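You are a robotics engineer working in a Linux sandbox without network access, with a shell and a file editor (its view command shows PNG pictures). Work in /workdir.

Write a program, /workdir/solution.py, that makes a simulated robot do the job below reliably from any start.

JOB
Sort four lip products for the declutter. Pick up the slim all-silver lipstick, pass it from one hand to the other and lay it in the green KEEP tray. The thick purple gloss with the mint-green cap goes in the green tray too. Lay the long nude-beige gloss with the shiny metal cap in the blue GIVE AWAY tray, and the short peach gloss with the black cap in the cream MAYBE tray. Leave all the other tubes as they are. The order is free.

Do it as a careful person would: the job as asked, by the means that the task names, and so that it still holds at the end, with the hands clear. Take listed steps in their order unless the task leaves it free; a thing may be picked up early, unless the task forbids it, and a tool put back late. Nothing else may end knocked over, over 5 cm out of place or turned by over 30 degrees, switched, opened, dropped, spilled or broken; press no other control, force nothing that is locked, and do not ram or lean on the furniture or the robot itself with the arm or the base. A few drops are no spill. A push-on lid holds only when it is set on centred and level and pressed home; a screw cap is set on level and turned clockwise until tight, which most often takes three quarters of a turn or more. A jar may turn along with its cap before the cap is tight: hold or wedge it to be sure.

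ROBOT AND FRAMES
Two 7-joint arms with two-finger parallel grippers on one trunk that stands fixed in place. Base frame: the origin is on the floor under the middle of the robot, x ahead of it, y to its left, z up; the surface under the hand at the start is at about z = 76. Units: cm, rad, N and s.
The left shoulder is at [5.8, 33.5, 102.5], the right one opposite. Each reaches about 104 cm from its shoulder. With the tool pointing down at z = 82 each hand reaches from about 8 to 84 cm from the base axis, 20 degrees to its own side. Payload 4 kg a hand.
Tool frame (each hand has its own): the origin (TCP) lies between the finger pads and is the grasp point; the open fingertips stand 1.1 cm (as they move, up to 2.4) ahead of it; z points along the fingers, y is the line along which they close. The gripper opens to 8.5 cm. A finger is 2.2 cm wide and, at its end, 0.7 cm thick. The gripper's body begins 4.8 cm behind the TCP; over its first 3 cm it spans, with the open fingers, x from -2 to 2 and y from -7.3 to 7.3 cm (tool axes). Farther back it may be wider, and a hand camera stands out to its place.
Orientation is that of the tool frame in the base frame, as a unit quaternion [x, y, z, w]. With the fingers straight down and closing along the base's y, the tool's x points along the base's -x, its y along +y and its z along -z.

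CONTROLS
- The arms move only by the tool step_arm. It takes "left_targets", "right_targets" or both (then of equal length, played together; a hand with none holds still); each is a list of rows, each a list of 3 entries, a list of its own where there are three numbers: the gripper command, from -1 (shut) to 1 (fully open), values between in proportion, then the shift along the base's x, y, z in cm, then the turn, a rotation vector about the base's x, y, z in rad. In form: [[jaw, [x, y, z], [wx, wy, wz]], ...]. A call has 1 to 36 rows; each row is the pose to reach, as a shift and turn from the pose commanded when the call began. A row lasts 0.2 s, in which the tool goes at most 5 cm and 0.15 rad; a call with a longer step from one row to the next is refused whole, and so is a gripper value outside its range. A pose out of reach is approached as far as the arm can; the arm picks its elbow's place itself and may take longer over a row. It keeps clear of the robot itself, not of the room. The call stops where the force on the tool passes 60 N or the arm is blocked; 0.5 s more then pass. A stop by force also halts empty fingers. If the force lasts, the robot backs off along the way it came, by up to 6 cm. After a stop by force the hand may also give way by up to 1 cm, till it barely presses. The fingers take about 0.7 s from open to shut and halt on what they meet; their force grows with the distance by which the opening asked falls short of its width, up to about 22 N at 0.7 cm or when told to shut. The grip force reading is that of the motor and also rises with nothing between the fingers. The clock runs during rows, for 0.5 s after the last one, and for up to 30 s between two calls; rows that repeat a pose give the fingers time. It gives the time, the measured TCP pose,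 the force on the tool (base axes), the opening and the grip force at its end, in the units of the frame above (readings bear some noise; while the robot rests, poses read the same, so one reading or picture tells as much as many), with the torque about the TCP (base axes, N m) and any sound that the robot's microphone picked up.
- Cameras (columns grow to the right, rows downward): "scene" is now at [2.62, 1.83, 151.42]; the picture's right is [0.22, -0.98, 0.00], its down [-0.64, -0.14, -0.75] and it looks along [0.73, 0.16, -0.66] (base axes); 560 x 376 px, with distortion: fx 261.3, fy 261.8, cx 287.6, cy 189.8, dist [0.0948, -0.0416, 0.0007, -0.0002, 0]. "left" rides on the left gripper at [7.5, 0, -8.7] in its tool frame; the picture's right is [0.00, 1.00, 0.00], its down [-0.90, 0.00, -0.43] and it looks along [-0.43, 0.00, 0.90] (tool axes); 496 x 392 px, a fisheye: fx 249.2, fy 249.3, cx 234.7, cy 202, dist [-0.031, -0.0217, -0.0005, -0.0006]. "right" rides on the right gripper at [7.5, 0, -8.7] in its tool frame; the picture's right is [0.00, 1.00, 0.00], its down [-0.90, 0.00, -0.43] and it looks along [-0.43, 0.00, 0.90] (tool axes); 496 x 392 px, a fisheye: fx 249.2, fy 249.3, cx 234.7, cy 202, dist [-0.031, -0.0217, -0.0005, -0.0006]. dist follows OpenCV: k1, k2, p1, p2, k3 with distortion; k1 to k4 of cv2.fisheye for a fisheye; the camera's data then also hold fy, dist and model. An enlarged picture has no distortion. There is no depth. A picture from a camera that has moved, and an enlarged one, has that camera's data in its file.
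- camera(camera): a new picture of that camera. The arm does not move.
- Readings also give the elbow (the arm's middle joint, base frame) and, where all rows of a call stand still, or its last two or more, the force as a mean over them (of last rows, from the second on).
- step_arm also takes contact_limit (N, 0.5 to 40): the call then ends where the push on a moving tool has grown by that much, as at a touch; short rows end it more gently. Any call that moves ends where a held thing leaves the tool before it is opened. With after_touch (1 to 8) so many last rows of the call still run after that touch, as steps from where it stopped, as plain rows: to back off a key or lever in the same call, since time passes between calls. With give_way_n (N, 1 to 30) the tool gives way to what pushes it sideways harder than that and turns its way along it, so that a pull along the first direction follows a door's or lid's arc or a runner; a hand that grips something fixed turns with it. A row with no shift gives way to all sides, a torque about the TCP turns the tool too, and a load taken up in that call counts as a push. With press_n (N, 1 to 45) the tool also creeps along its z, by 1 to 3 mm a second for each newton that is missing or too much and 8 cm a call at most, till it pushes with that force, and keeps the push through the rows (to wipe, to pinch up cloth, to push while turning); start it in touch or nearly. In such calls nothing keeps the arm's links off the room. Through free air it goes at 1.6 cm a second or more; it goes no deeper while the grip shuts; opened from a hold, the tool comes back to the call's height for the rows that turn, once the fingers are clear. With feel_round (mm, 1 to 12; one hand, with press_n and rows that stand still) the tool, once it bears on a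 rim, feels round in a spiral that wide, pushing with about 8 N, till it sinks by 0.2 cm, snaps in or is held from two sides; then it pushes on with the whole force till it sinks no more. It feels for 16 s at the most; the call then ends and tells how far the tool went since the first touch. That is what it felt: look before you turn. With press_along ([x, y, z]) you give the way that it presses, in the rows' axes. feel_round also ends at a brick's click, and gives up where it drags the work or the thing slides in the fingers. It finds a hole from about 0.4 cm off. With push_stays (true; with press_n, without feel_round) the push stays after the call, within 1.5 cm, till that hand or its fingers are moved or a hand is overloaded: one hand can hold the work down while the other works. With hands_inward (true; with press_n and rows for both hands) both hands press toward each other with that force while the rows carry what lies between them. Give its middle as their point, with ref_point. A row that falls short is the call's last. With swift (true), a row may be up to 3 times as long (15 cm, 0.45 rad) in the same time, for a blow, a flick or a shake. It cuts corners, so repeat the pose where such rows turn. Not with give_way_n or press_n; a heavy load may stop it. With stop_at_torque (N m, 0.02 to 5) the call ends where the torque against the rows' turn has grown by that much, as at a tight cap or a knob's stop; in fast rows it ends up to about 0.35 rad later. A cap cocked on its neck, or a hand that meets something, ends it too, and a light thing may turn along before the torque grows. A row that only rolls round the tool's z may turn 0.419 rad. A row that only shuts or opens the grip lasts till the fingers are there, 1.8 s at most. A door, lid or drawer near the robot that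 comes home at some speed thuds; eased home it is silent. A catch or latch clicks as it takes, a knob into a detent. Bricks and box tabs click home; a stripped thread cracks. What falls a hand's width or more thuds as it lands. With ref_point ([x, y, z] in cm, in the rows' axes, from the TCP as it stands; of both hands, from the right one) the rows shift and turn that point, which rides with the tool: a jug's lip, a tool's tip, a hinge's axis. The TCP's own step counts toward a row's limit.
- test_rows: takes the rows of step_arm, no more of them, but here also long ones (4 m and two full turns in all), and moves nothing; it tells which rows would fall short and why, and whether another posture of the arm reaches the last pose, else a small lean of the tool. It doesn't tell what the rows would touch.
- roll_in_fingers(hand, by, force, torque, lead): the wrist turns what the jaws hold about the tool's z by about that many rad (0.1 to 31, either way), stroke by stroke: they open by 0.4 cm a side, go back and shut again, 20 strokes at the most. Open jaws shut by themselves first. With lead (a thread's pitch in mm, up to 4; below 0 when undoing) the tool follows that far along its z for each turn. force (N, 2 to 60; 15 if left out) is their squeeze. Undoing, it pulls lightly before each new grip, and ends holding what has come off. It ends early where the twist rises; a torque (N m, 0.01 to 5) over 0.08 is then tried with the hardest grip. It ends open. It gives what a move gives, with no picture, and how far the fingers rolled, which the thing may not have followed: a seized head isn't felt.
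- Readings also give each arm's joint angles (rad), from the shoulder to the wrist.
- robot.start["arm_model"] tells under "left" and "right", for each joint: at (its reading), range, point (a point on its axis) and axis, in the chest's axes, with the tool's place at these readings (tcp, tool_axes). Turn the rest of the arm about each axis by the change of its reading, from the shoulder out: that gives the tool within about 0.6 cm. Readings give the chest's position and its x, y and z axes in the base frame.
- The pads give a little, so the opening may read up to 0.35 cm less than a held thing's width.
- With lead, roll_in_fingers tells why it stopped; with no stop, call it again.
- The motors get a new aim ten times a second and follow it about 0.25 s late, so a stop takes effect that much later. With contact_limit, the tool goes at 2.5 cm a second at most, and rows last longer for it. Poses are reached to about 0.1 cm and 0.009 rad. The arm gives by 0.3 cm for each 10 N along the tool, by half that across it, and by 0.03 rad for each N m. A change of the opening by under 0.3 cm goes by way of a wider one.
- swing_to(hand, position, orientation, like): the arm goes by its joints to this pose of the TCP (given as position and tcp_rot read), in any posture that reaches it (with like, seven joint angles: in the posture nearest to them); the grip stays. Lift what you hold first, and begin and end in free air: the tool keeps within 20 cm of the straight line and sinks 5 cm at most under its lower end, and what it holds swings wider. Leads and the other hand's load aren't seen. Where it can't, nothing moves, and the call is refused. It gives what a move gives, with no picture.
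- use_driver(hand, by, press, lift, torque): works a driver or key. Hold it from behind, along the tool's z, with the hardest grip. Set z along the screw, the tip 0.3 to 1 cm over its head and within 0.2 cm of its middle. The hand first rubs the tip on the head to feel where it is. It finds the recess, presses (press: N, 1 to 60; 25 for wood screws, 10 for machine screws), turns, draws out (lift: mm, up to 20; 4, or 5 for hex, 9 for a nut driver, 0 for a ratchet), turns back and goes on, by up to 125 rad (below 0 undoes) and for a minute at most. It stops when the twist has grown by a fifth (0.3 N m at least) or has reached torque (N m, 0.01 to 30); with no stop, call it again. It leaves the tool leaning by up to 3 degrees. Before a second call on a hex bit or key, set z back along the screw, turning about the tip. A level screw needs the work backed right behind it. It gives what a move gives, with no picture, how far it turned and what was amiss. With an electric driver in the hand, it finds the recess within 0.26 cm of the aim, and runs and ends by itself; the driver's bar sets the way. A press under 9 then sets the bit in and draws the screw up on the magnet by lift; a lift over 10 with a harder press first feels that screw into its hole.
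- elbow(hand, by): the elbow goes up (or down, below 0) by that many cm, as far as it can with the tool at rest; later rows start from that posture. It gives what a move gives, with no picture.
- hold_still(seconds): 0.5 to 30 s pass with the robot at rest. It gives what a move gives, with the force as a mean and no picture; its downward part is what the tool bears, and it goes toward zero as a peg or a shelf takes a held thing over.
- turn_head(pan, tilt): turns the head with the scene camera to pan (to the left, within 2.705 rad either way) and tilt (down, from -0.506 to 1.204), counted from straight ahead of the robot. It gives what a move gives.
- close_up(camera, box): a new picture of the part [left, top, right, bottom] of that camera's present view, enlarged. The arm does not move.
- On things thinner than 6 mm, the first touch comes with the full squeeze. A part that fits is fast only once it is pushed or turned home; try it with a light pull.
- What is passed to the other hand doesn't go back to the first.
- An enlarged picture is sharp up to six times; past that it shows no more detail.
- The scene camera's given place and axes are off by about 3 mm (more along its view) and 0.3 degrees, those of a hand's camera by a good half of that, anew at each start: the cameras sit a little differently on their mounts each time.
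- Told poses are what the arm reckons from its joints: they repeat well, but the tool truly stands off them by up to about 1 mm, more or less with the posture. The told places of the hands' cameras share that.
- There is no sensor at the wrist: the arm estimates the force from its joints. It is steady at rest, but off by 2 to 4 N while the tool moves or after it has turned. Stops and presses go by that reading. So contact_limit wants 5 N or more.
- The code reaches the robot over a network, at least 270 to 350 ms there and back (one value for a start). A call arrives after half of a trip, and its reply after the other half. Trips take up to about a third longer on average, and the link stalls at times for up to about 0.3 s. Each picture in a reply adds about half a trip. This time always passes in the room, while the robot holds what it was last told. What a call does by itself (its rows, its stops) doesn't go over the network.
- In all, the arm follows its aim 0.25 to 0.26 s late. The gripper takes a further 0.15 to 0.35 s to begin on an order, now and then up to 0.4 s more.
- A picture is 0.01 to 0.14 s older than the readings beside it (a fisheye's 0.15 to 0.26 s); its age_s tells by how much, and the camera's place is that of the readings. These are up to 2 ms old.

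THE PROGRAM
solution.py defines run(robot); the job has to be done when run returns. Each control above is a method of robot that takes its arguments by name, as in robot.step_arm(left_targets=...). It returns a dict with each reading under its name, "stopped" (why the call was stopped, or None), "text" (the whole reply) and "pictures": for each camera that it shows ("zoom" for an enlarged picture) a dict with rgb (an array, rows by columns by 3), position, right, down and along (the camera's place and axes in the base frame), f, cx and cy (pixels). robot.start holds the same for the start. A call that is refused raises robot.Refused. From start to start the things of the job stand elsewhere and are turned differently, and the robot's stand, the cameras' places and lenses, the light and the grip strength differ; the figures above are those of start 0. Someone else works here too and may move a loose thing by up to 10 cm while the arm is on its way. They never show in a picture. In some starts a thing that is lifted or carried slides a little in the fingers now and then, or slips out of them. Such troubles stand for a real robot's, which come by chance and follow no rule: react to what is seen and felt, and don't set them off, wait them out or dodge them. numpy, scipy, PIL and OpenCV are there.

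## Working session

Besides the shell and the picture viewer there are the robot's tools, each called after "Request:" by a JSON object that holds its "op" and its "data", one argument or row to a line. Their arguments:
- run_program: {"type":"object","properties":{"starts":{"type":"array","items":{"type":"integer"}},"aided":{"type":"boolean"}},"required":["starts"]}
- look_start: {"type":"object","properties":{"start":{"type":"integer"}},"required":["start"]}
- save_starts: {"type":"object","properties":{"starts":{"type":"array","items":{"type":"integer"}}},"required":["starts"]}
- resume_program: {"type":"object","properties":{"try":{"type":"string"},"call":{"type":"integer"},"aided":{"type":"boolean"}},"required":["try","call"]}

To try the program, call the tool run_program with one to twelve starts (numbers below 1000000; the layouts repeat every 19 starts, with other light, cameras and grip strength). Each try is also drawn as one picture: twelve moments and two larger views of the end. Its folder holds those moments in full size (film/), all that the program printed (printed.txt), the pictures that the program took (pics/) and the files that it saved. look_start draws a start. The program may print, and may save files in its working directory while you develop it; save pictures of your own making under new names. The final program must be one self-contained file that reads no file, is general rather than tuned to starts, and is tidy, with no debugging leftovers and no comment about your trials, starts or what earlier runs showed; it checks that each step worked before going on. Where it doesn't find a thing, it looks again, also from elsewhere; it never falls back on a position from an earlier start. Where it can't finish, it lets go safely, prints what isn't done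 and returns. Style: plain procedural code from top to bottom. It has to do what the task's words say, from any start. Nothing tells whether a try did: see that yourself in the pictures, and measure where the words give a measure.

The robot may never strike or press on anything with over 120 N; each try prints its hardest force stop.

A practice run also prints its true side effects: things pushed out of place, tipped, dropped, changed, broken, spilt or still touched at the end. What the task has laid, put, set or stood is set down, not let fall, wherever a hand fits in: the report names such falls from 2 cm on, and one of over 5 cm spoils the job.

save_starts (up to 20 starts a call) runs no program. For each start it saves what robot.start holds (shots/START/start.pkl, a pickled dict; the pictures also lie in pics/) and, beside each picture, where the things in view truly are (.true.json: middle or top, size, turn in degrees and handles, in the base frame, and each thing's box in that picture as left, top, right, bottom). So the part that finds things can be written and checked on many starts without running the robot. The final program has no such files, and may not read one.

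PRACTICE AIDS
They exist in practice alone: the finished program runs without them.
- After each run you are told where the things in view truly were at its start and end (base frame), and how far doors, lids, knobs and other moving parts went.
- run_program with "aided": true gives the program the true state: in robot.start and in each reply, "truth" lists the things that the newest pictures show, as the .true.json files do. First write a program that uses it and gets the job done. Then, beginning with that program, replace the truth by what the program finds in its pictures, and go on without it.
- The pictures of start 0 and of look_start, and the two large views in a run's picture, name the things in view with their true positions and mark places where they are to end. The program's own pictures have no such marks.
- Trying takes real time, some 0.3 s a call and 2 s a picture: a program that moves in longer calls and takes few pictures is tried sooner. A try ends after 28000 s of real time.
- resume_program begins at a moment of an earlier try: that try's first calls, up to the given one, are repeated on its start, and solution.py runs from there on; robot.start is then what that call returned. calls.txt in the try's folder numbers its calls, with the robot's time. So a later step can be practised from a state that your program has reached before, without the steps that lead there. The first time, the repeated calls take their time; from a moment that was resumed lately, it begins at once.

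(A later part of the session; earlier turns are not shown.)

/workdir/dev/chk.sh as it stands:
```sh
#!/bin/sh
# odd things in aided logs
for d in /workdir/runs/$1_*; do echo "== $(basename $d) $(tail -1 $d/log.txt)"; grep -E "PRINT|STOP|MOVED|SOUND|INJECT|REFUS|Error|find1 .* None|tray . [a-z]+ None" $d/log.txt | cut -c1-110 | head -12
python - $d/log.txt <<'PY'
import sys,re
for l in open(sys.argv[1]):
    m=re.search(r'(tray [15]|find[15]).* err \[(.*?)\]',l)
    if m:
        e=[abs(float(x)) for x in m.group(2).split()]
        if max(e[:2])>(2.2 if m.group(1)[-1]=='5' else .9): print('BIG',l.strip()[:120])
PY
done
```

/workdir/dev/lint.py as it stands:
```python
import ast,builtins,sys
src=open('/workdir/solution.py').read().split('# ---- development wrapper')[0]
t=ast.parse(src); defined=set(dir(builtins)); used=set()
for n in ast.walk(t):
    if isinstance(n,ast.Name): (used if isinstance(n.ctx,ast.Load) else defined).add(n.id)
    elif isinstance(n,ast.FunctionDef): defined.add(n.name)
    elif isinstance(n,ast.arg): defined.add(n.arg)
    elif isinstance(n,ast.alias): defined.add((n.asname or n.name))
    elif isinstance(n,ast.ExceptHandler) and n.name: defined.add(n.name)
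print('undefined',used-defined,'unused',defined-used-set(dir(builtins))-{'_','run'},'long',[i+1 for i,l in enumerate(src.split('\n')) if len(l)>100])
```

Request:
{"op": "run_program", "data": {
  "starts": [57000,57001,57002,57003,57004,57005,57006,57007,57008,57009],
  "aided": true
}}

```text
start 57000: the program ran to its end; ended at 277 s after 109 calls; force stops 0; side effects: none; picture: runs/019_start57000/film.png
truly, at the start (base frame, cm): slim cherry lipstick middle [62.0, 0.4, 76.6], turned -22.0 degrees; keep tray top [77.0, 17.4, 76.4], turned 83.0 degrees; orchid shimmer lip gloss middle [67.5, -12.1, 77.1], turned -14.0 degrees; nude lip gloss middle [52.9, -11.5, 76.7], turned -174.0 degrees; give away tray top [81.1, -20.9, 76.4], turned -115.0 degrees; peach mini lip gloss middle [59.0, 21.3, 76.7], turned -39.0 degrees; maybe tray top [82.2, -2.0, 76.4], turned 7.0 degrees; nude lip gloss wand middle [53.1, -13.4, 76.7], turned -174.0 degrees; clear lip gloss wand middle [60.3, -12.1, 76.7], turned 176.0 degrees; coral lip gloss middle [61.7, -13.2, 76.7], turned -4.0 degrees; clear lip gloss middle [60.4, -10.2, 76.7], turned 176.0 degrees; coral lip gloss wand middle [61.9, -11.3, 76.7], turned -4.0 degrees; pink mini lip gloss middle [60.1, 20.4, 76.6], turned -39.0 degrees; peach mini lip gloss wand middle [60.0, 22.5, 76.7], turned -39.0 degrees; pink mini lip gloss wand middle [60.9, 21.3, 76.6], turned -39.0 degrees; dusty rose lip gloss middle [61.9, 20.3, 76.7], turned -40.0 degrees
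truly, at the end (base frame, cm): slim cherry lipstick middle [75.8, 19.8, 77.0], turned -60.0 degrees; keep tray top [77.0, 17.4, 76.4], turned 83.0 degrees; orchid shimmer lip gloss middle [76.0, 13.5, 77.5], turned -54.0 degrees; nude lip gloss middle [82.3, -20.6, 77.1], turned 133.0 degrees; give away tray top [81.1, -20.9, 76.4], turned -115.0 degrees; peach mini lip gloss middle [79.2, -4.1, 77.1], turned -36.0 degrees; maybe tray top [82.2, -2.0, 76.4], turned 7.0 degrees; glass of water middle [50.0, -50.0, 80.6], turned -90.0 degrees; makeup brush middle [56.0, -39.0, 77.6], turned -10.0 degrees; swatch tile middle [58.0, 50.5, 76.3], turned -87.0 degrees; digital scale tare button middle [57.0, -66.4, 77.9], slid to -0.0 (shut 0.0, open 0.2); pink mini lip gloss wand middle [60.9, 21.3, 76.6], turned -39.0 degrees; pink mini lip gloss middle [60.1, 20.4, 76.6], turned -39.0 degrees; dusty rose lip gloss wand middle [63.0, 21.6, 76.7], turned -40.0 degrees; dusty rose lip gloss middle [61.9, 20.3, 76.7], turned -40.0 degrees; digital scale middle [66.0, -61.5, 76.9], turned -94.0 degrees
truly, parts that move: digital scale tare button slides from 0 (shut) to 2 (open) mm: -0 at the start, -0 to -0 on the way, -0 at the end; spray button slides from 0 (shut) to 6 (open) mm: -0 at the start, -0 to -0 on the way, -0 at the end; pocket mirror lid turns from 0 (shut) to 125 (open) degrees: -0 at the start, -0 to -0 on the way, -0 at the end

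start 57001: the program ran to its end; ended at 295 s after 115 calls; force stops 0; side effects: none; picture: runs/019_start57001/film.png
truly, at the start (base frame, cm): slim cherry lipstick middle [62.0, 0.4, 76.6], turned -22.0 degrees; keep tray top [84.7, 28.7, 76.4], turned 19.0 degrees; orchid shimmer lip gloss middle [67.5, -12.1, 77.1], turned -14.0 degrees; nude lip gloss middle [52.9, -11.5, 76.7], turned -174.0 degrees; give away tray top [83.9, -18.3, 76.4], turned 8.0 degrees; peach mini lip gloss middle [59.0, 21.3, 76.7], turned -39.0 degrees; maybe tray top [83.5, 7.9, 76.4], turned -16.0 degrees; peach mini lip gloss wand middle [60.0, 22.5, 76.7], turned -39.0 degrees; pink mini lip gloss wand middle [60.9, 21.3, 76.6], turned -39.0 degrees; pink mini lip gloss middle [60.1, 20.3, 76.6], turned -39.0 degrees; dusty rose lip gloss wand middle [63.0, 21.6, 76.7], turned -40.0 degrees; dusty rose lip gloss middle [61.9, 20.3, 76.7], turned -40.0 degrees; plum lip gloss wand middle [63.8, 20.1, 76.7], turned -40.0 degrees; plum lip gloss middle [62.7, 18.9, 76.7], turned -40.0 degrees; slim lilac lip gloss wand middle [64.7, 19.2, 76.5], turned -41.0 degrees; slim lilac lip gloss middle [64.1, 18.6, 76.5], turned -41.0 degrees
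truly, at the end (base frame, cm): slim cherry lipstick middle [85.8, 27.2, 77.0], turned 72.0 degrees; keep tray top [84.7, 28.7, 76.4], turned 19.0 degrees; orchid shimmer lip gloss middle [88.6, 29.1, 77.5], turned 60.0 degrees; nude lip gloss middle [85.5, -18.4, 77.1], turned 90.0 degrees; give away tray top [83.9, -18.3, 76.4], turned 8.0 degrees; peach mini lip gloss middle [80.3, 7.0, 77.1], turned -53.0 degrees; maybe tray top [83.5, 7.9, 76.4], turned -16.0 degrees; glass of water middle [50.0, -50.0, 80.6], turned -90.0 degrees; makeup brush middle [56.0, -39.0, 77.6], turned -10.0 degrees; swatch tile middle [58.0, 50.5, 76.3], turned -87.0 degrees; digital scale tare button middle [57.0, -66.4, 77.9], slid to -0.0 (shut 0.0, open 0.2); pink mini lip gloss wand middle [60.9, 21.3, 76.6], turned -39.0 degrees; pink mini lip gloss middle [60.1, 20.3, 76.6], turned -39.0 degrees; dusty rose lip gloss wand middle [63.0, 21.6, 76.7], turned -40.0 degrees; dusty rose lip gloss middle [61.9, 20.3, 76.7], turned -40.0 degrees; digital scale middle [66.0, -61.5, 76.9], turned -94.0 degrees
truly, parts that move: digital scale tare button slides from 0 (shut) to 2 (open) mm: -0 at the start, -0 to -0 on the way, -0 at the end; pocket mirror lid turns from 0 (shut) to 125 (open) degrees: -0 at the start, -0 to -0 on the way, -0 at the end; spray button slides from 0 (shut) to 6 (open) mm: -0 at the start, -0 to -0 on the way, -0 at the end; lip palette lid turns from 0 (shut) to 125 (open) degrees: -0 at the start, -0 to -0 on the way, -0 at the end

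start 57002: the program ran to its end; ended at 339 s after 133 calls; force stops 0; side effects: none; picture: runs/019_start57002/film.png
truly, at the start (base frame, cm): slim cherry lipstick middle [62.0, -9.6, 76.6], turned -22.0 degrees; keep tray top [76.9, 22.4, 76.4], turned 176.0 degrees; orchid shimmer lip gloss middle [67.5, -22.1, 77.1], turned -14.0 degrees; nude lip gloss middle [52.9, -21.5, 76.7], turned -174.0 degrees; give away tray top [84.0, -31.0, 76.4], turned 20.0 degrees; peach mini lip gloss middle [59.0, 11.3, 76.7], turned -39.0 degrees; maybe tray top [77.0, -4.8, 76.4], turned 83.0 degrees; nude lip gloss wand middle [53.1, -23.4, 76.7], turned -174.0 degrees; clear lip gloss wand middle [60.3, -22.1, 76.7], turned 176.0 degrees; coral lip gloss middle [61.7, -23.2, 76.7], turned -4.0 degrees; makeup brush middle [56.0, -49.0, 77.6], turned -10.0 degrees; clear lip gloss middle [60.4, -20.2, 76.7], turned 176.0 degrees; coral lip gloss wand middle [61.9, -21.4, 76.7], turned -4.0 degrees; pink mini lip gloss middle [60.1, 10.3, 76.6], turned -39.0 degrees; orchid shimmer lip gloss wand middle [67.9, -20.7, 77.1], turned -14.0 degrees; spray button middle [80.0, -49.0, 89.2], slid to -0.0 (shut 0.0, open 0.6)
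truly, at the end (base frame, cm): slim cherry lipstick middle [81.4, 24.5, 77.0], turned 138.0 degrees; keep tray top [76.9, 22.4, 76.4], turned 176.0 degrees; orchid shimmer lip gloss middle [73.7, 21.6, 77.5], turned -36.0 degrees; nude lip gloss middle [85.6, -31.1, 77.1], turned 96.0 degrees; give away tray top [84.0, -31.0, 76.4], turned 20.0 degrees; peach mini lip gloss middle [76.8, -5.1, 77.1], turned -18.0 degrees; maybe tray top [77.0, -4.8, 76.4], turned 83.0 degrees; swatch tile middle [58.0, 40.5, 76.3], turned -87.0 degrees; glass of water middle [50.0, -60.0, 80.6], turned -90.0 degrees; makeup brush middle [56.0, -49.0, 77.6], turned -10.0 degrees; clear lip gloss wand middle [60.3, -22.1, 76.7], turned 176.0 degrees; coral lip gloss middle [61.7, -23.2, 76.7], turned -4.0 degrees; cotton pad middle [60.3, 63.6, 76.3], its own corners [[57.1, 69.0, 76.3], [55.4, 60.8, 76.3], [63.5, 58.2, 76.3], [65.2, 66.6, 76.3]], 100% lying open; clear lip gloss middle [60.4, -20.2, 76.7], turned 176.0 degrees; dispenser dish middle [71.5, 61.5, 85.1], slid to -0.0 (shut 0.0, open 0.8); coral lip gloss wand middle [61.9, -21.4, 76.7], turned -4.0 degrees
truly, parts that move: spray button slides from 0 (shut) to 6 (open) mm: -0 at the start, -0 to -0 on the way, -0 at the end; dispenser dish slides from 0 (shut) to 8 (open) mm: -0 at the start, -0 to -0 on the way, -0 at the end; pocket mirror lid turns from 0 (shut) to 125 (open) degrees: -0 at the start, -0 to -0 on the way, -0 at the end; lip palette lid turns from 0 (shut) to 125 (open) degrees: -0 at the start, -0 to -0 on the way, -0 at the end

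start 57003: the program ran to its end; ended at 325 s after 127 calls; force stops 0; side effects: none; picture: runs/019_start57003/film.png
truly, at the start (base frame, cm): slim cherry lipstick middle [62.0, -9.6, 76.6], turned -22.0 degrees; keep tray top [79.5, 25.4, 76.4], turned 174.0 degrees; orchid shimmer lip gloss middle [67.5, -22.1, 77.1], turned -14.0 degrees; nude lip gloss middle [52.9, -21.5, 76.7], turned -174.0 degrees; give away tray top [84.9, -32.1, 76.4], turned -157.0 degrees; peach mini lip gloss middle [59.0, 11.3, 76.7], turned -39.0 degrees; maybe tray top [83.4, -1.6, 76.4], turned 3.0 degrees; nude lip gloss wand middle [53.1, -23.4, 76.7], turned -174.0 degrees; clear lip gloss wand middle [60.3, -22.1, 76.7], turned 176.0 degrees; coral lip gloss middle [61.7, -23.2, 76.7], turned -4.0 degrees; clear lip gloss middle [60.4, -20.2, 76.7], turned 176.0 degrees; coral lip gloss wand middle [61.9, -21.3, 76.7], turned -4.0 degrees; orchid shimmer lip gloss wand middle [67.9, -20.7, 77.1], turned -14.0 degrees; slim cherry lipstick cap middle [63.8, -5.1, 76.6], turned -22.0 degrees; makeup brush middle [56.0, -49.0, 77.6], turned -10.0 degrees; peach mini lip gloss wand middle [60.0, 12.5, 76.7], turned -39.0 degrees
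truly, at the end (base frame, cm): slim cherry lipstick middle [79.2, 23.4, 77.0], turned 114.0 degrees; keep tray top [79.5, 25.4, 76.4], turned 174.0 degrees; orchid shimmer lip gloss middle [75.9, 25.3, 77.5], turned -48.0 degrees; nude lip gloss middle [86.4, -32.0, 77.1], turned 96.0 degrees; give away tray top [84.9, -32.1, 76.4], turned -157.0 degrees; peach mini lip gloss middle [79.9, -3.3, 77.1], turned -36.0 degrees; maybe tray top [83.4, -1.6, 76.4], turned 3.0 degrees; swatch tile middle [58.0, 40.5, 76.3], turned -87.0 degrees; glass of water middle [50.0, -60.0, 80.6], turned -90.0 degrees; makeup brush middle [56.0, -49.0, 77.6], turned -10.0 degrees; clear lip gloss wand middle [60.3, -22.1, 76.7], turned 176.0 degrees; coral lip gloss middle [61.7, -23.2, 76.7], turned -4.0 degrees; cotton pad middle [60.3, 63.6, 76.3], its own corners [[57.1, 69.0, 76.3], [55.4, 60.8, 76.3], [63.5, 58.2, 76.3], [65.2, 66.6, 76.3]], 100% lying open; clear lip gloss middle [60.4, -20.2, 76.7], turned 176.0 degrees; dispenser dish middle [71.5, 61.5, 85.1], slid to -0.0 (shut 0.0, open 0.8); coral lip gloss wand middle [61.9, -21.3, 76.7], turned -4.0 degrees
truly, parts that move: dispenser dish slides from 0 (shut) to 8 (open) mm: -0 at the start, -0 to -0 on the way, -0 at the end; spray button slides from 0 (shut) to 6 (open) mm: -0 at the start, -0 to -0 on the way, -0 at the end; pocket mirror lid turns from 0 (shut) to 125 (open) degrees: -0 at the start, -0 to -0 on the way, -0 at the end; lip palette lid turns from 0 (shut) to 125 (open) degrees: -0 at the start, -0 to -0 on the way, -0 at the end

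start 57004: the program ran to its end; ended at 290 s after 113 calls; force stops 0; side effects: none; picture: runs/019_start57004/film.png
truly, at the start (base frame, cm): slim cherry lipstick middle [62.0, 0.4, 76.6], turned -22.0 degrees; keep tray top [78.8, 31.1, 76.4], turned -124.0 degrees; orchid shimmer lip gloss middle [67.5, -12.1, 77.1], turned -14.0 degrees; nude lip gloss middle [52.9, -11.5, 76.7], turned -174.0 degrees; give away tray top [84.5, -24.1, 76.4], turned -1.0 degrees; peach mini lip gloss middle [59.0, 21.3, 76.7], turned -39.0 degrees; maybe tray top [81.2, -6.5, 76.4], turned -42.0 degrees; pink mini lip gloss middle [60.1, 20.3, 76.6], turned -39.0 degrees; peach mini lip gloss wand middle [60.0, 22.5, 76.7], turned -39.0 degrees; dusty rose lip gloss middle [61.9, 20.3, 76.7], turned -40.0 degrees; pink mini lip gloss wand middle [60.9, 21.3, 76.6], turned -39.0 degrees; plum lip gloss middle [62.7, 18.9, 76.7], turned -40.0 degrees; pearl lip oil middle [63.6, 15.8, 76.9], turned -40.0 degrees; dusty rose lip gloss wand middle [63.0, 21.6, 76.7], turned -40.0 degrees; slim lilac lip gloss middle [64.1, 18.6, 76.5], turned -41.0 degrees; plum lip gloss wand middle [63.8, 20.1, 76.7], turned -40.0 degrees
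truly, at the end (base frame, cm): slim cherry lipstick middle [83.1, 34.1, 77.0], turned 96.0 degrees; keep tray top [78.8, 31.1, 76.4], turned -124.0 degrees; orchid shimmer lip gloss middle [78.2, 28.2, 77.5], turned 47.0 degrees; nude lip gloss middle [86.0, -24.2, 77.1], turned 90.0 degrees; give away tray top [84.5, -24.1, 76.4], turned -1.0 degrees; peach mini lip gloss middle [80.0, -6.2, 77.1], turned 0.0 degrees; maybe tray top [81.2, -6.5, 76.4], turned -42.0 degrees; glass of water middle [50.0, -50.0, 80.6], turned -90.0 degrees; makeup brush middle [56.0, -39.0, 77.6], turned -10.0 degrees; swatch tile middle [58.0, 50.5, 76.3], turned -87.0 degrees; digital scale tare button middle [57.0, -66.4, 77.9], slid to -0.0 (shut 0.0, open 0.2); pink mini lip gloss wand middle [60.9, 21.3, 76.6], turned -39.0 degrees; pink mini lip gloss middle [60.1, 20.3, 76.6], turned -39.0 degrees; dusty rose lip gloss wand middle [63.0, 21.6, 76.7], turned -40.0 degrees; dusty rose lip gloss middle [61.9, 20.3, 76.7], turned -40.0 degrees; digital scale middle [66.0, -61.5, 76.9], turned -94.0 degrees
truly, parts that move: digital scale tare button slides from 0 (shut) to 2 (open) mm: -0 at the start, -0 to -0 on the way, -0 at the end; spray button slides from 0 (shut) to 6 (open) mm: -0 at the start, -0 to -0 on the way, -0 at the end; pocket mirror lid turns from 0 (shut) to 125 (open) degrees: -0 at the start, -0 to -0 on the way, -0 at the end; lip palette lid turns from 0 (shut) to 125 (open) degrees: -0 at the start, -0 to -0 on the way, -0 at the end

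start 57005: the program ran to its end; ended at 310 s after 123 calls; force stops 0; side effects: none; picture: runs/019_start57005/film.png
truly, at the start (base frame, cm): slim cherry lipstick middle [62.0, -4.6, 76.6], turned -22.0 degrees; keep tray top [76.1, 20.7, 76.4], turned -92.0 degrees; orchid shimmer lip gloss middle [67.5, -17.1, 77.1], turned -14.0 degrees; nude lip gloss middle [52.9, -16.5, 76.7], turned -174.0 degrees; give away tray top [85.2, -19.5, 76.4], turned 92.0 degrees; peach mini lip gloss middle [59.0, 16.3, 76.7], turned -39.0 degrees; maybe tray top [86.2, 0.0, 76.4], turned -91.0 degrees; pink mini lip gloss middle [60.1, 15.3, 76.6], turned -39.0 degrees; peach mini lip gloss wand middle [60.0, 17.5, 76.7], turned -39.0 degrees; pink mini lip gloss wand middle [60.9, 16.3, 76.6], turned -39.0 degrees; dusty rose lip gloss middle [61.9, 15.3, 76.7], turned -40.0 degrees; nude lip gloss wand middle [53.1, -18.4, 76.7], turned -174.0 degrees; plum lip gloss middle [62.7, 13.9, 76.7], turned -40.0 degrees; dusty rose lip gloss wand middle [63.0, 16.6, 76.7], turned -40.0 degrees; pearl lip oil middle [63.6, 10.8, 76.9], turned -40.0 degrees; slim lilac lip gloss middle [64.1, 13.6, 76.5], turned -41.0 degrees
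truly, at the end (base frame, cm): slim cherry lipstick middle [78.4, 25.7, 77.0], turned 125.0 degrees; keep tray top [76.1, 20.7, 76.4], turned -92.0 degrees; orchid shimmer lip gloss middle [74.9, 17.4, 77.5], turned -60.0 degrees; nude lip gloss middle [86.2, -18.3, 77.1], turned 137.0 degrees; give away tray top [85.2, -19.5, 76.4], turned 92.0 degrees; peach mini lip gloss middle [85.3, 0.5, 77.1], turned -12.0 degrees; maybe tray top [86.2, 0.0, 76.4], turned -91.0 degrees; glass of water middle [50.0, -55.0, 80.6], turned -90.0 degrees; makeup brush middle [56.0, -44.0, 77.6], turned -10.0 degrees; swatch tile middle [58.0, 45.5, 76.3], turned -87.0 degrees; clear lip gloss wand middle [60.3, -17.1, 76.7], turned 176.0 degrees; coral lip gloss middle [61.7, -18.2, 76.7], turned -4.0 degrees; pink mini lip gloss wand middle [60.9, 16.3, 76.6], turned -39.0 degrees; digital scale tare button middle [57.0, -71.4, 77.9], slid to -0.0 (shut 0.0, open 0.2); pink mini lip gloss middle [60.1, 15.3, 76.6], turned -39.0 degrees; cotton pad middle [60.3, 68.6, 76.3], its own corners [[57.1, 74.0, 76.3], [55.4, 65.8, 76.3], [63.5, 63.2, 76.3], [65.2, 71.6, 76.3]], 100% lying open
truly, parts that move: spray button slides from 0 (shut) to 6 (open) mm: -0 at the start, -0 to -0 on the way, -0 at the end; pocket mirror lid turns from 0 (shut) to 125 (open) degrees: -0 at the start, -0 to -0 on the way, -0 at the end; digital scale tare button slides from 0 (shut) to 2 (open) mm: -0 at the start, -0 to -0 on the way, -0 at the end

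start 57006: the program ran to its end; ended at 361 s after 139 calls; force stops 0; side effects: none; picture: runs/019_start57006/film.png
truly, at the start (base frame, cm): slim cherry lipstick middle [62.0, -4.6, 76.6], turned -22.0 degrees; keep tray top [85.0, 26.3, 76.4], turned -177.0 degrees; orchid shimmer lip gloss middle [67.5, -17.1, 77.1], turned -14.0 degrees; nude lip gloss middle [52.9, -16.5, 76.7], turned -174.0 degrees; give away tray top [76.1, -30.5, 76.4], turned 168.0 degrees; peach mini lip gloss middle [59.0, 16.3, 76.7], turned -39.0 degrees; maybe tray top [82.5, 1.3, 76.4], turned -163.0 degrees; peach mini lip gloss wand middle [60.0, 17.5, 76.7], turned -39.0 degrees; pink mini lip gloss middle [60.1, 15.3, 76.6], turned -39.0 degrees; pink mini lip gloss wand middle [60.9, 16.3, 76.6], turned -39.0 degrees; dusty rose lip gloss middle [61.9, 15.3, 76.7], turned -40.0 degrees; dusty rose lip gloss wand middle [63.0, 16.6, 76.7], turned -40.0 degrees; plum lip gloss middle [62.7, 13.9, 76.7], turned -40.0 degrees; plum lip gloss wand middle [63.8, 15.1, 76.7], turned -40.0 degrees; slim lilac lip gloss middle [64.1, 13.6, 76.5], turned -41.0 degrees; pearl lip oil middle [63.6, 10.8, 76.9], turned -40.0 degrees
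truly, at the end (base frame, cm): slim cherry lipstick middle [89.6, 24.6, 77.0], turned 48.0 degrees; keep tray top [85.0, 26.3, 76.4], turned -177.0 degrees; orchid shimmer lip gloss middle [83.1, 24.5, 77.5], turned 60.0 degrees; nude lip gloss middle [77.9, -30.6, 77.1], turned 90.0 degrees; give away tray top [76.1, -30.5, 76.4], turned 168.0 degrees; peach mini lip gloss middle [80.4, -0.7, 77.1], turned -41.0 degrees; maybe tray top [82.5, 1.3, 76.4], turned -163.0 degrees; glass of water middle [50.0, -55.0, 80.6], turned -90.0 degrees; makeup brush middle [56.0, -44.0, 77.6], turned -10.0 degrees; swatch tile middle [58.0, 45.5, 76.3], turned -87.0 degrees; clear lip gloss wand middle [60.3, -17.1, 76.7], turned 176.0 degrees; coral lip gloss middle [61.7, -18.2, 76.7], turned -4.0 degrees; pink mini lip gloss wand middle [60.9, 16.3, 76.6], turned -39.0 degrees; digital scale tare button middle [57.0, -71.4, 77.9], slid to -0.0 (shut 0.0, open 0.2); pink mini lip gloss middle [60.1, 15.3, 76.6], turned -39.0 degrees; cotton pad middle [60.3, 68.6, 76.3], its own corners [[57.1, 74.0, 76.3], [55.4, 65.8, 76.3], [63.5, 63.2, 76.3], [65.2, 71.6, 76.3]], 100% lying open
truly, parts that move: spray button slides from 0 (shut) to 6 (open) mm: -0 at the start, -0 to -0 on the way, -0 at the end; digital scale tare button slides from 0 (shut) to 2 (open) mm: -0 at the start, -0 to -0 on the way, -0 at the end; lip palette lid turns from 0 (shut) to 125 (open) degrees: -0 at the start, -0 to -0 on the way, -0 at the end

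start 57007: the program ran to its end; ended at 275 s after 112 calls; force stops 0; side effects: none; picture: runs/019_start57007/film.png
truly, at the start (base frame, cm): slim cherry lipstick middle [62.0, 0.4, 76.6], turned -22.0 degrees; keep tray top [82.4, 31.7, 76.4], turned -125.0 degrees; orchid shimmer lip gloss middle [67.5, -12.1, 77.1], turned -14.0 degrees; nude lip gloss middle [52.9, -11.5, 76.7], turned -174.0 degrees; give away tray top [78.9, -26.0, 76.4], turned -90.0 degrees; peach mini lip gloss middle [59.0, 21.3, 76.7], turned -39.0 degrees; maybe tray top [84.4, 6.4, 76.4], turned 16.0 degrees; nude lip gloss wand middle [53.1, -13.4, 76.7], turned -174.0 degrees; clear lip gloss wand middle [60.3, -12.1, 76.7], turned 176.0 degrees; coral lip gloss middle [61.7, -13.2, 76.7], turned -4.0 degrees; clear lip gloss middle [60.4, -10.2, 76.7], turned 176.0 degrees; coral lip gloss wand middle [61.9, -11.3, 76.7], turned -4.0 degrees; pink mini lip gloss middle [60.1, 20.4, 76.6], turned -39.0 degrees; orchid shimmer lip gloss wand middle [67.9, -10.7, 77.1], turned -14.0 degrees; peach mini lip gloss wand middle [60.0, 22.5, 76.7], turned -39.0 degrees; dusty rose lip gloss middle [61.9, 20.3, 76.7], turned -40.0 degrees
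truly, at the end (base frame, cm): slim cherry lipstick middle [82.7, 34.8, 77.0], turned 90.0 degrees; keep tray top [82.4, 31.7, 76.4], turned -125.0 degrees; orchid shimmer lip gloss middle [81.8, 29.1, 77.5], turned 48.0 degrees; nude lip gloss middle [79.5, -23.9, 77.1], turned 150.0 degrees; give away tray top [78.9, -26.0, 76.4], turned -90.0 degrees; peach mini lip gloss middle [82.6, 4.4, 77.1], turned -36.0 degrees; maybe tray top [84.4, 6.4, 76.4], turned 16.0 degrees; glass of water middle [50.0, -50.0, 80.6], turned -90.0 degrees; makeup brush middle [56.0, -39.0, 77.6], turned -10.0 degrees; swatch tile middle [58.0, 50.5, 76.3], turned -87.0 degrees; digital scale tare button middle [57.0, -66.4, 77.9], slid to -0.0 (shut 0.0, open 0.2); pink mini lip gloss wand middle [60.9, 21.3, 76.6], turned -39.0 degrees; pink mini lip gloss middle [60.1, 20.4, 76.6], turned -39.0 degrees; dusty rose lip gloss wand middle [63.0, 21.6, 76.7], turned -40.0 degrees; dusty rose lip gloss middle [61.9, 20.3, 76.7], turned -40.0 degrees; digital scale middle [66.0, -61.5, 76.9], turned -94.0 degrees
truly, parts that move: digital scale tare button slides from 0 (shut) to 2 (open) mm: -0 at the start, -0 to -0 on the way, -0 at the end; spray button slides from 0 (shut) to 6 (open) mm: -0 at the start, -0 to -0 on the way, -0 at the end; pocket mirror lid turns from 0 (shut) to 125 (open) degrees: -0 at the start, -0 to -0 on the way, -0 at the end; lip palette lid turns from 0 (shut) to 125 (open) degrees: -0 at the start, -0 to -0 on the way, -0 at the end

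start 57008: the program ran to its end; ended at 277 s after 110 calls; force stops 0; side effects: none; picture: runs/019_start57008/film.png
truly, at the start (base frame, cm): slim cherry lipstick middle [62.0, -4.6, 76.6], turned -22.0 degrees; keep tray top [80.1, 15.9, 76.4], turned 84.0 degrees; orchid shimmer lip gloss middle [67.5, -17.1, 77.1], turned -14.0 degrees; nude lip gloss middle [52.9, -16.5, 76.7], turned -174.0 degrees; give away tray top [81.7, -23.0, 76.4], turned -143.0 degrees; peach mini lip gloss middle [59.0, 16.3, 76.7], turned -39.0 degrees; maybe tray top [77.3, -1.8, 76.4], turned -171.0 degrees; nude lip gloss wand middle [53.1, -18.4, 76.7], turned -174.0 degrees; peach mini lip gloss wand middle [60.0, 17.5, 76.7], turned -39.0 degrees; pink mini lip gloss middle [60.1, 15.3, 76.6], turned -39.0 degrees; clear lip gloss wand middle [60.3, -17.1, 76.7], turned 176.0 degrees; pink mini lip gloss wand middle [60.9, 16.3, 76.6], turned -39.0 degrees; dusty rose lip gloss middle [61.9, 15.3, 76.7], turned -40.0 degrees; coral lip gloss middle [61.7, -18.2, 76.7], turned -4.0 degrees; dusty rose lip gloss wand middle [63.0, 16.6, 76.7], turned -40.0 degrees; plum lip gloss middle [62.7, 13.9, 76.7], turned -40.0 degrees
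truly, at the end (base frame, cm): slim cherry lipstick middle [78.5, 17.3, 77.0], turned 119.0 degrees; keep tray top [80.1, 15.9, 76.4], turned 84.0 degrees; orchid shimmer lip gloss middle [78.8, 12.7, 77.5], turned -66.0 degrees; nude lip gloss middle [83.3, -22.4, 77.1], turned 114.0 degrees; give away tray top [81.7, -23.0, 76.4], turned -143.0 degrees; peach mini lip gloss middle [74.2, -3.7, 77.1], turned -36.0 degrees; maybe tray top [77.3, -1.8, 76.4], turned -171.0 degrees; glass of water middle [50.0, -55.0, 80.6], turned -90.0 degrees; makeup brush middle [56.0, -44.0, 77.6], turned -10.0 degrees; swatch tile middle [58.0, 45.5, 76.3], turned -87.0 degrees; clear lip gloss wand middle [60.3, -17.1, 76.7], turned 176.0 degrees; coral lip gloss middle [61.7, -18.2, 76.7], turned -4.0 degrees; pink mini lip gloss wand middle [60.9, 16.3, 76.6], turned -39.0 degrees; spray button middle [80.0, -44.0, 89.2], slid to -0.0 (shut 0.0, open 0.6); digital scale tare button middle [57.0, -71.4, 77.9], slid to -0.0 (shut 0.0, open 0.2); pink mini lip gloss middle [60.1, 15.3, 76.6], turned -39.0 degrees
truly, parts that move: spray button slides from 0 (shut) to 6 (open) mm: -0 at the start, -0 to -0 on the way, -0 at the end; pocket mirror lid turns from 0 (shut) to 125 (open) degrees: -0 at the start, -0 to -0 on the way, -0 at the end; digital scale tare button slides from 0 (shut) to 2 (open) mm: -0 at the start, -0 to -0 on the way, -0 at the end

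start 57009: the program ran to its end; ended at 477 s after 178 calls; force stops 0; side effects: none; picture: runs/019_start57009/film.png
truly, at the start (base frame, cm): slim cherry lipstick middle [62.0, -4.6, 76.6], turned -22.0 degrees; keep tray top [79.7, 27.0, 76.4], turned -11.0 degrees; orchid shimmer lip gloss middle [67.5, -17.1, 77.1], turned -14.0 degrees; nude lip gloss middle [52.9, -16.5, 76.7], turned -174.0 degrees; give away tray top [88.0, -23.1, 76.4], turned 72.0 degrees; peach mini lip gloss middle [59.0, 16.3, 76.7], turned -39.0 degrees; maybe tray top [82.5, 1.8, 76.4], turned -122.0 degrees; nude lip gloss wand middle [53.1, -18.4, 76.7], turned -174.0 degrees; peach mini lip gloss wand middle [60.0, 17.5, 76.7], turned -39.0 degrees; pink mini lip gloss middle [60.1, 15.3, 76.6], turned -39.0 degrees; pink mini lip gloss wand middle [60.9, 16.3, 76.6], turned -39.0 degrees; dusty rose lip gloss middle [61.9, 15.3, 76.7], turned -40.0 degrees; clear lip gloss wand middle [60.3, -17.1, 76.7], turned 176.0 degrees; dusty rose lip gloss wand middle [63.0, 16.6, 76.7], turned -40.0 degrees; plum lip gloss middle [62.7, 13.9, 76.7], turned -40.0 degrees; coral lip gloss middle [61.7, -18.2, 76.7], turned -4.0 degrees
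truly, at the end (base frame, cm): slim cherry lipstick middle [81.1, 25.0, 77.0], turned 126.0 degrees; keep tray top [79.7, 27.0, 76.4], turned -11.0 degrees; orchid shimmer lip gloss middle [78.1, 28.6, 77.5], turned 114.0 degrees; nude lip gloss middle [88.9, -22.5, 77.1], turned 126.0 degrees; give away tray top [88.0, -23.1, 76.4], turned 72.0 degrees; peach mini lip gloss middle [81.4, -0.1, 77.1], turned -29.0 degrees; maybe tray top [82.5, 1.8, 76.4], turned -122.0 degrees; glass of water middle [50.0, -55.0, 80.6], turned -90.0 degrees; makeup brush middle [56.0, -44.0, 77.6], turned -10.0 degrees; swatch tile middle [58.0, 45.5, 76.3], turned -87.0 degrees; clear lip gloss wand middle [60.3, -17.1, 76.7], turned 176.0 degrees; coral lip gloss middle [61.7, -18.2, 76.7], turned -4.0 degrees; pink mini lip gloss wand middle [60.9, 16.3, 76.6], turned -39.0 degrees; spray button middle [80.0, -44.0, 89.2], slid to -0.0 (shut 0.0, open 0.6); digital scale tare button middle [57.0, -71.4, 77.9], slid to -0.0 (shut 0.0, open 0.2); pink mini lip gloss middle [60.1, 15.3, 76.6], turned -39.0 degrees
truly, parts that move: spray button slides from 0 (shut) to 6 (open) mm: -0 at the start, -0 to -0 on the way, -0 at the end; pocket mirror lid turns from 0 (shut) to 125 (open) degrees: -0 at the start, -0 to -0 on the way, -0 at the end; digital scale tare button slides from 0 (shut) to 2 (open) mm: -0 at the start, -0 to -0 on the way, -0 at the end; lip palette lid turns from 0 (shut) to 125 (open) degrees: -0 at the start, -0 to -0 on the way, -0 at the end
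```

```bash
cd /workdir && ls && cat build.sh && cd dev && ./chk.sh 019
```

```text
build.sh
dev
pics
runs
shots
solution.py
src
src_010
src_013
src_018
start0
v
#!/bin/sh
cd /workdir
if [ "$1" = final ]; then cat src/p1.py src/p2.py src/p3.py > solution.py; else cat src/p1.py src/p2.py src/p3.py src/dbg.py $1 > solution.py; fi
python -c "exec(open('solution.py').read())" && wc -l solution.py
python dev/lint.py
== 019_start57000 [109 t274] END real 340 cpu 57
== 019_start57001 [115 t292] END real 364 cpu 61
== 019_start57002 [133 t336] END real 385 cpu 75
[17 t50] STOPPED step_arm stopped in row 22 (right hand): the held thing left the tool; the commanded pose is 
[18 t52] PRINT A step failed: the right hand has not got the nude gloss.
== 019_start57003 [127 t322] END real 389 cpu 73
[73 t199] STOPPED step_arm stopped in row 26 (left hand): the held thing left the tool; the commanded pose is 
[74 t201] PRINT A step failed: the left hand has not got the silver lipstick.
== 019_start57004 [113 t287] END real 366 cpu 62
== 019_start57005 [123 t307] END real 367 cpu 62
== 019_start57006 [139 t358] END real 393 cpu 76
[68 t175] STOPPED step_arm stopped in row 4 (left hand): the force on the tool changed by as much as was asked
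== 019_start57007 [112 t273] END real 318 cpu 56
== 019_start57008 [110 t274] END real 352 cpu 57
== 019_start57009 [178 t474] END real 474 cpu 99
[17 t48] STOPPED step_arm stopped in row 21 (right hand): the held thing left the tool; the commanded pose is 
[18 t50] PRINT A step failed: the right hand has not got the nude gloss.
[62 t157] STOPPED step_arm stopped in row 4 (right hand): the force on the tool changed by as much as was aske
[105 t275] STOPPED step_arm stopped in row 18 (right hand): the held thing left the tool; the commanded pose i
[106 t277] PRINT A step failed: the right hand has not got the silver lipstick.
```

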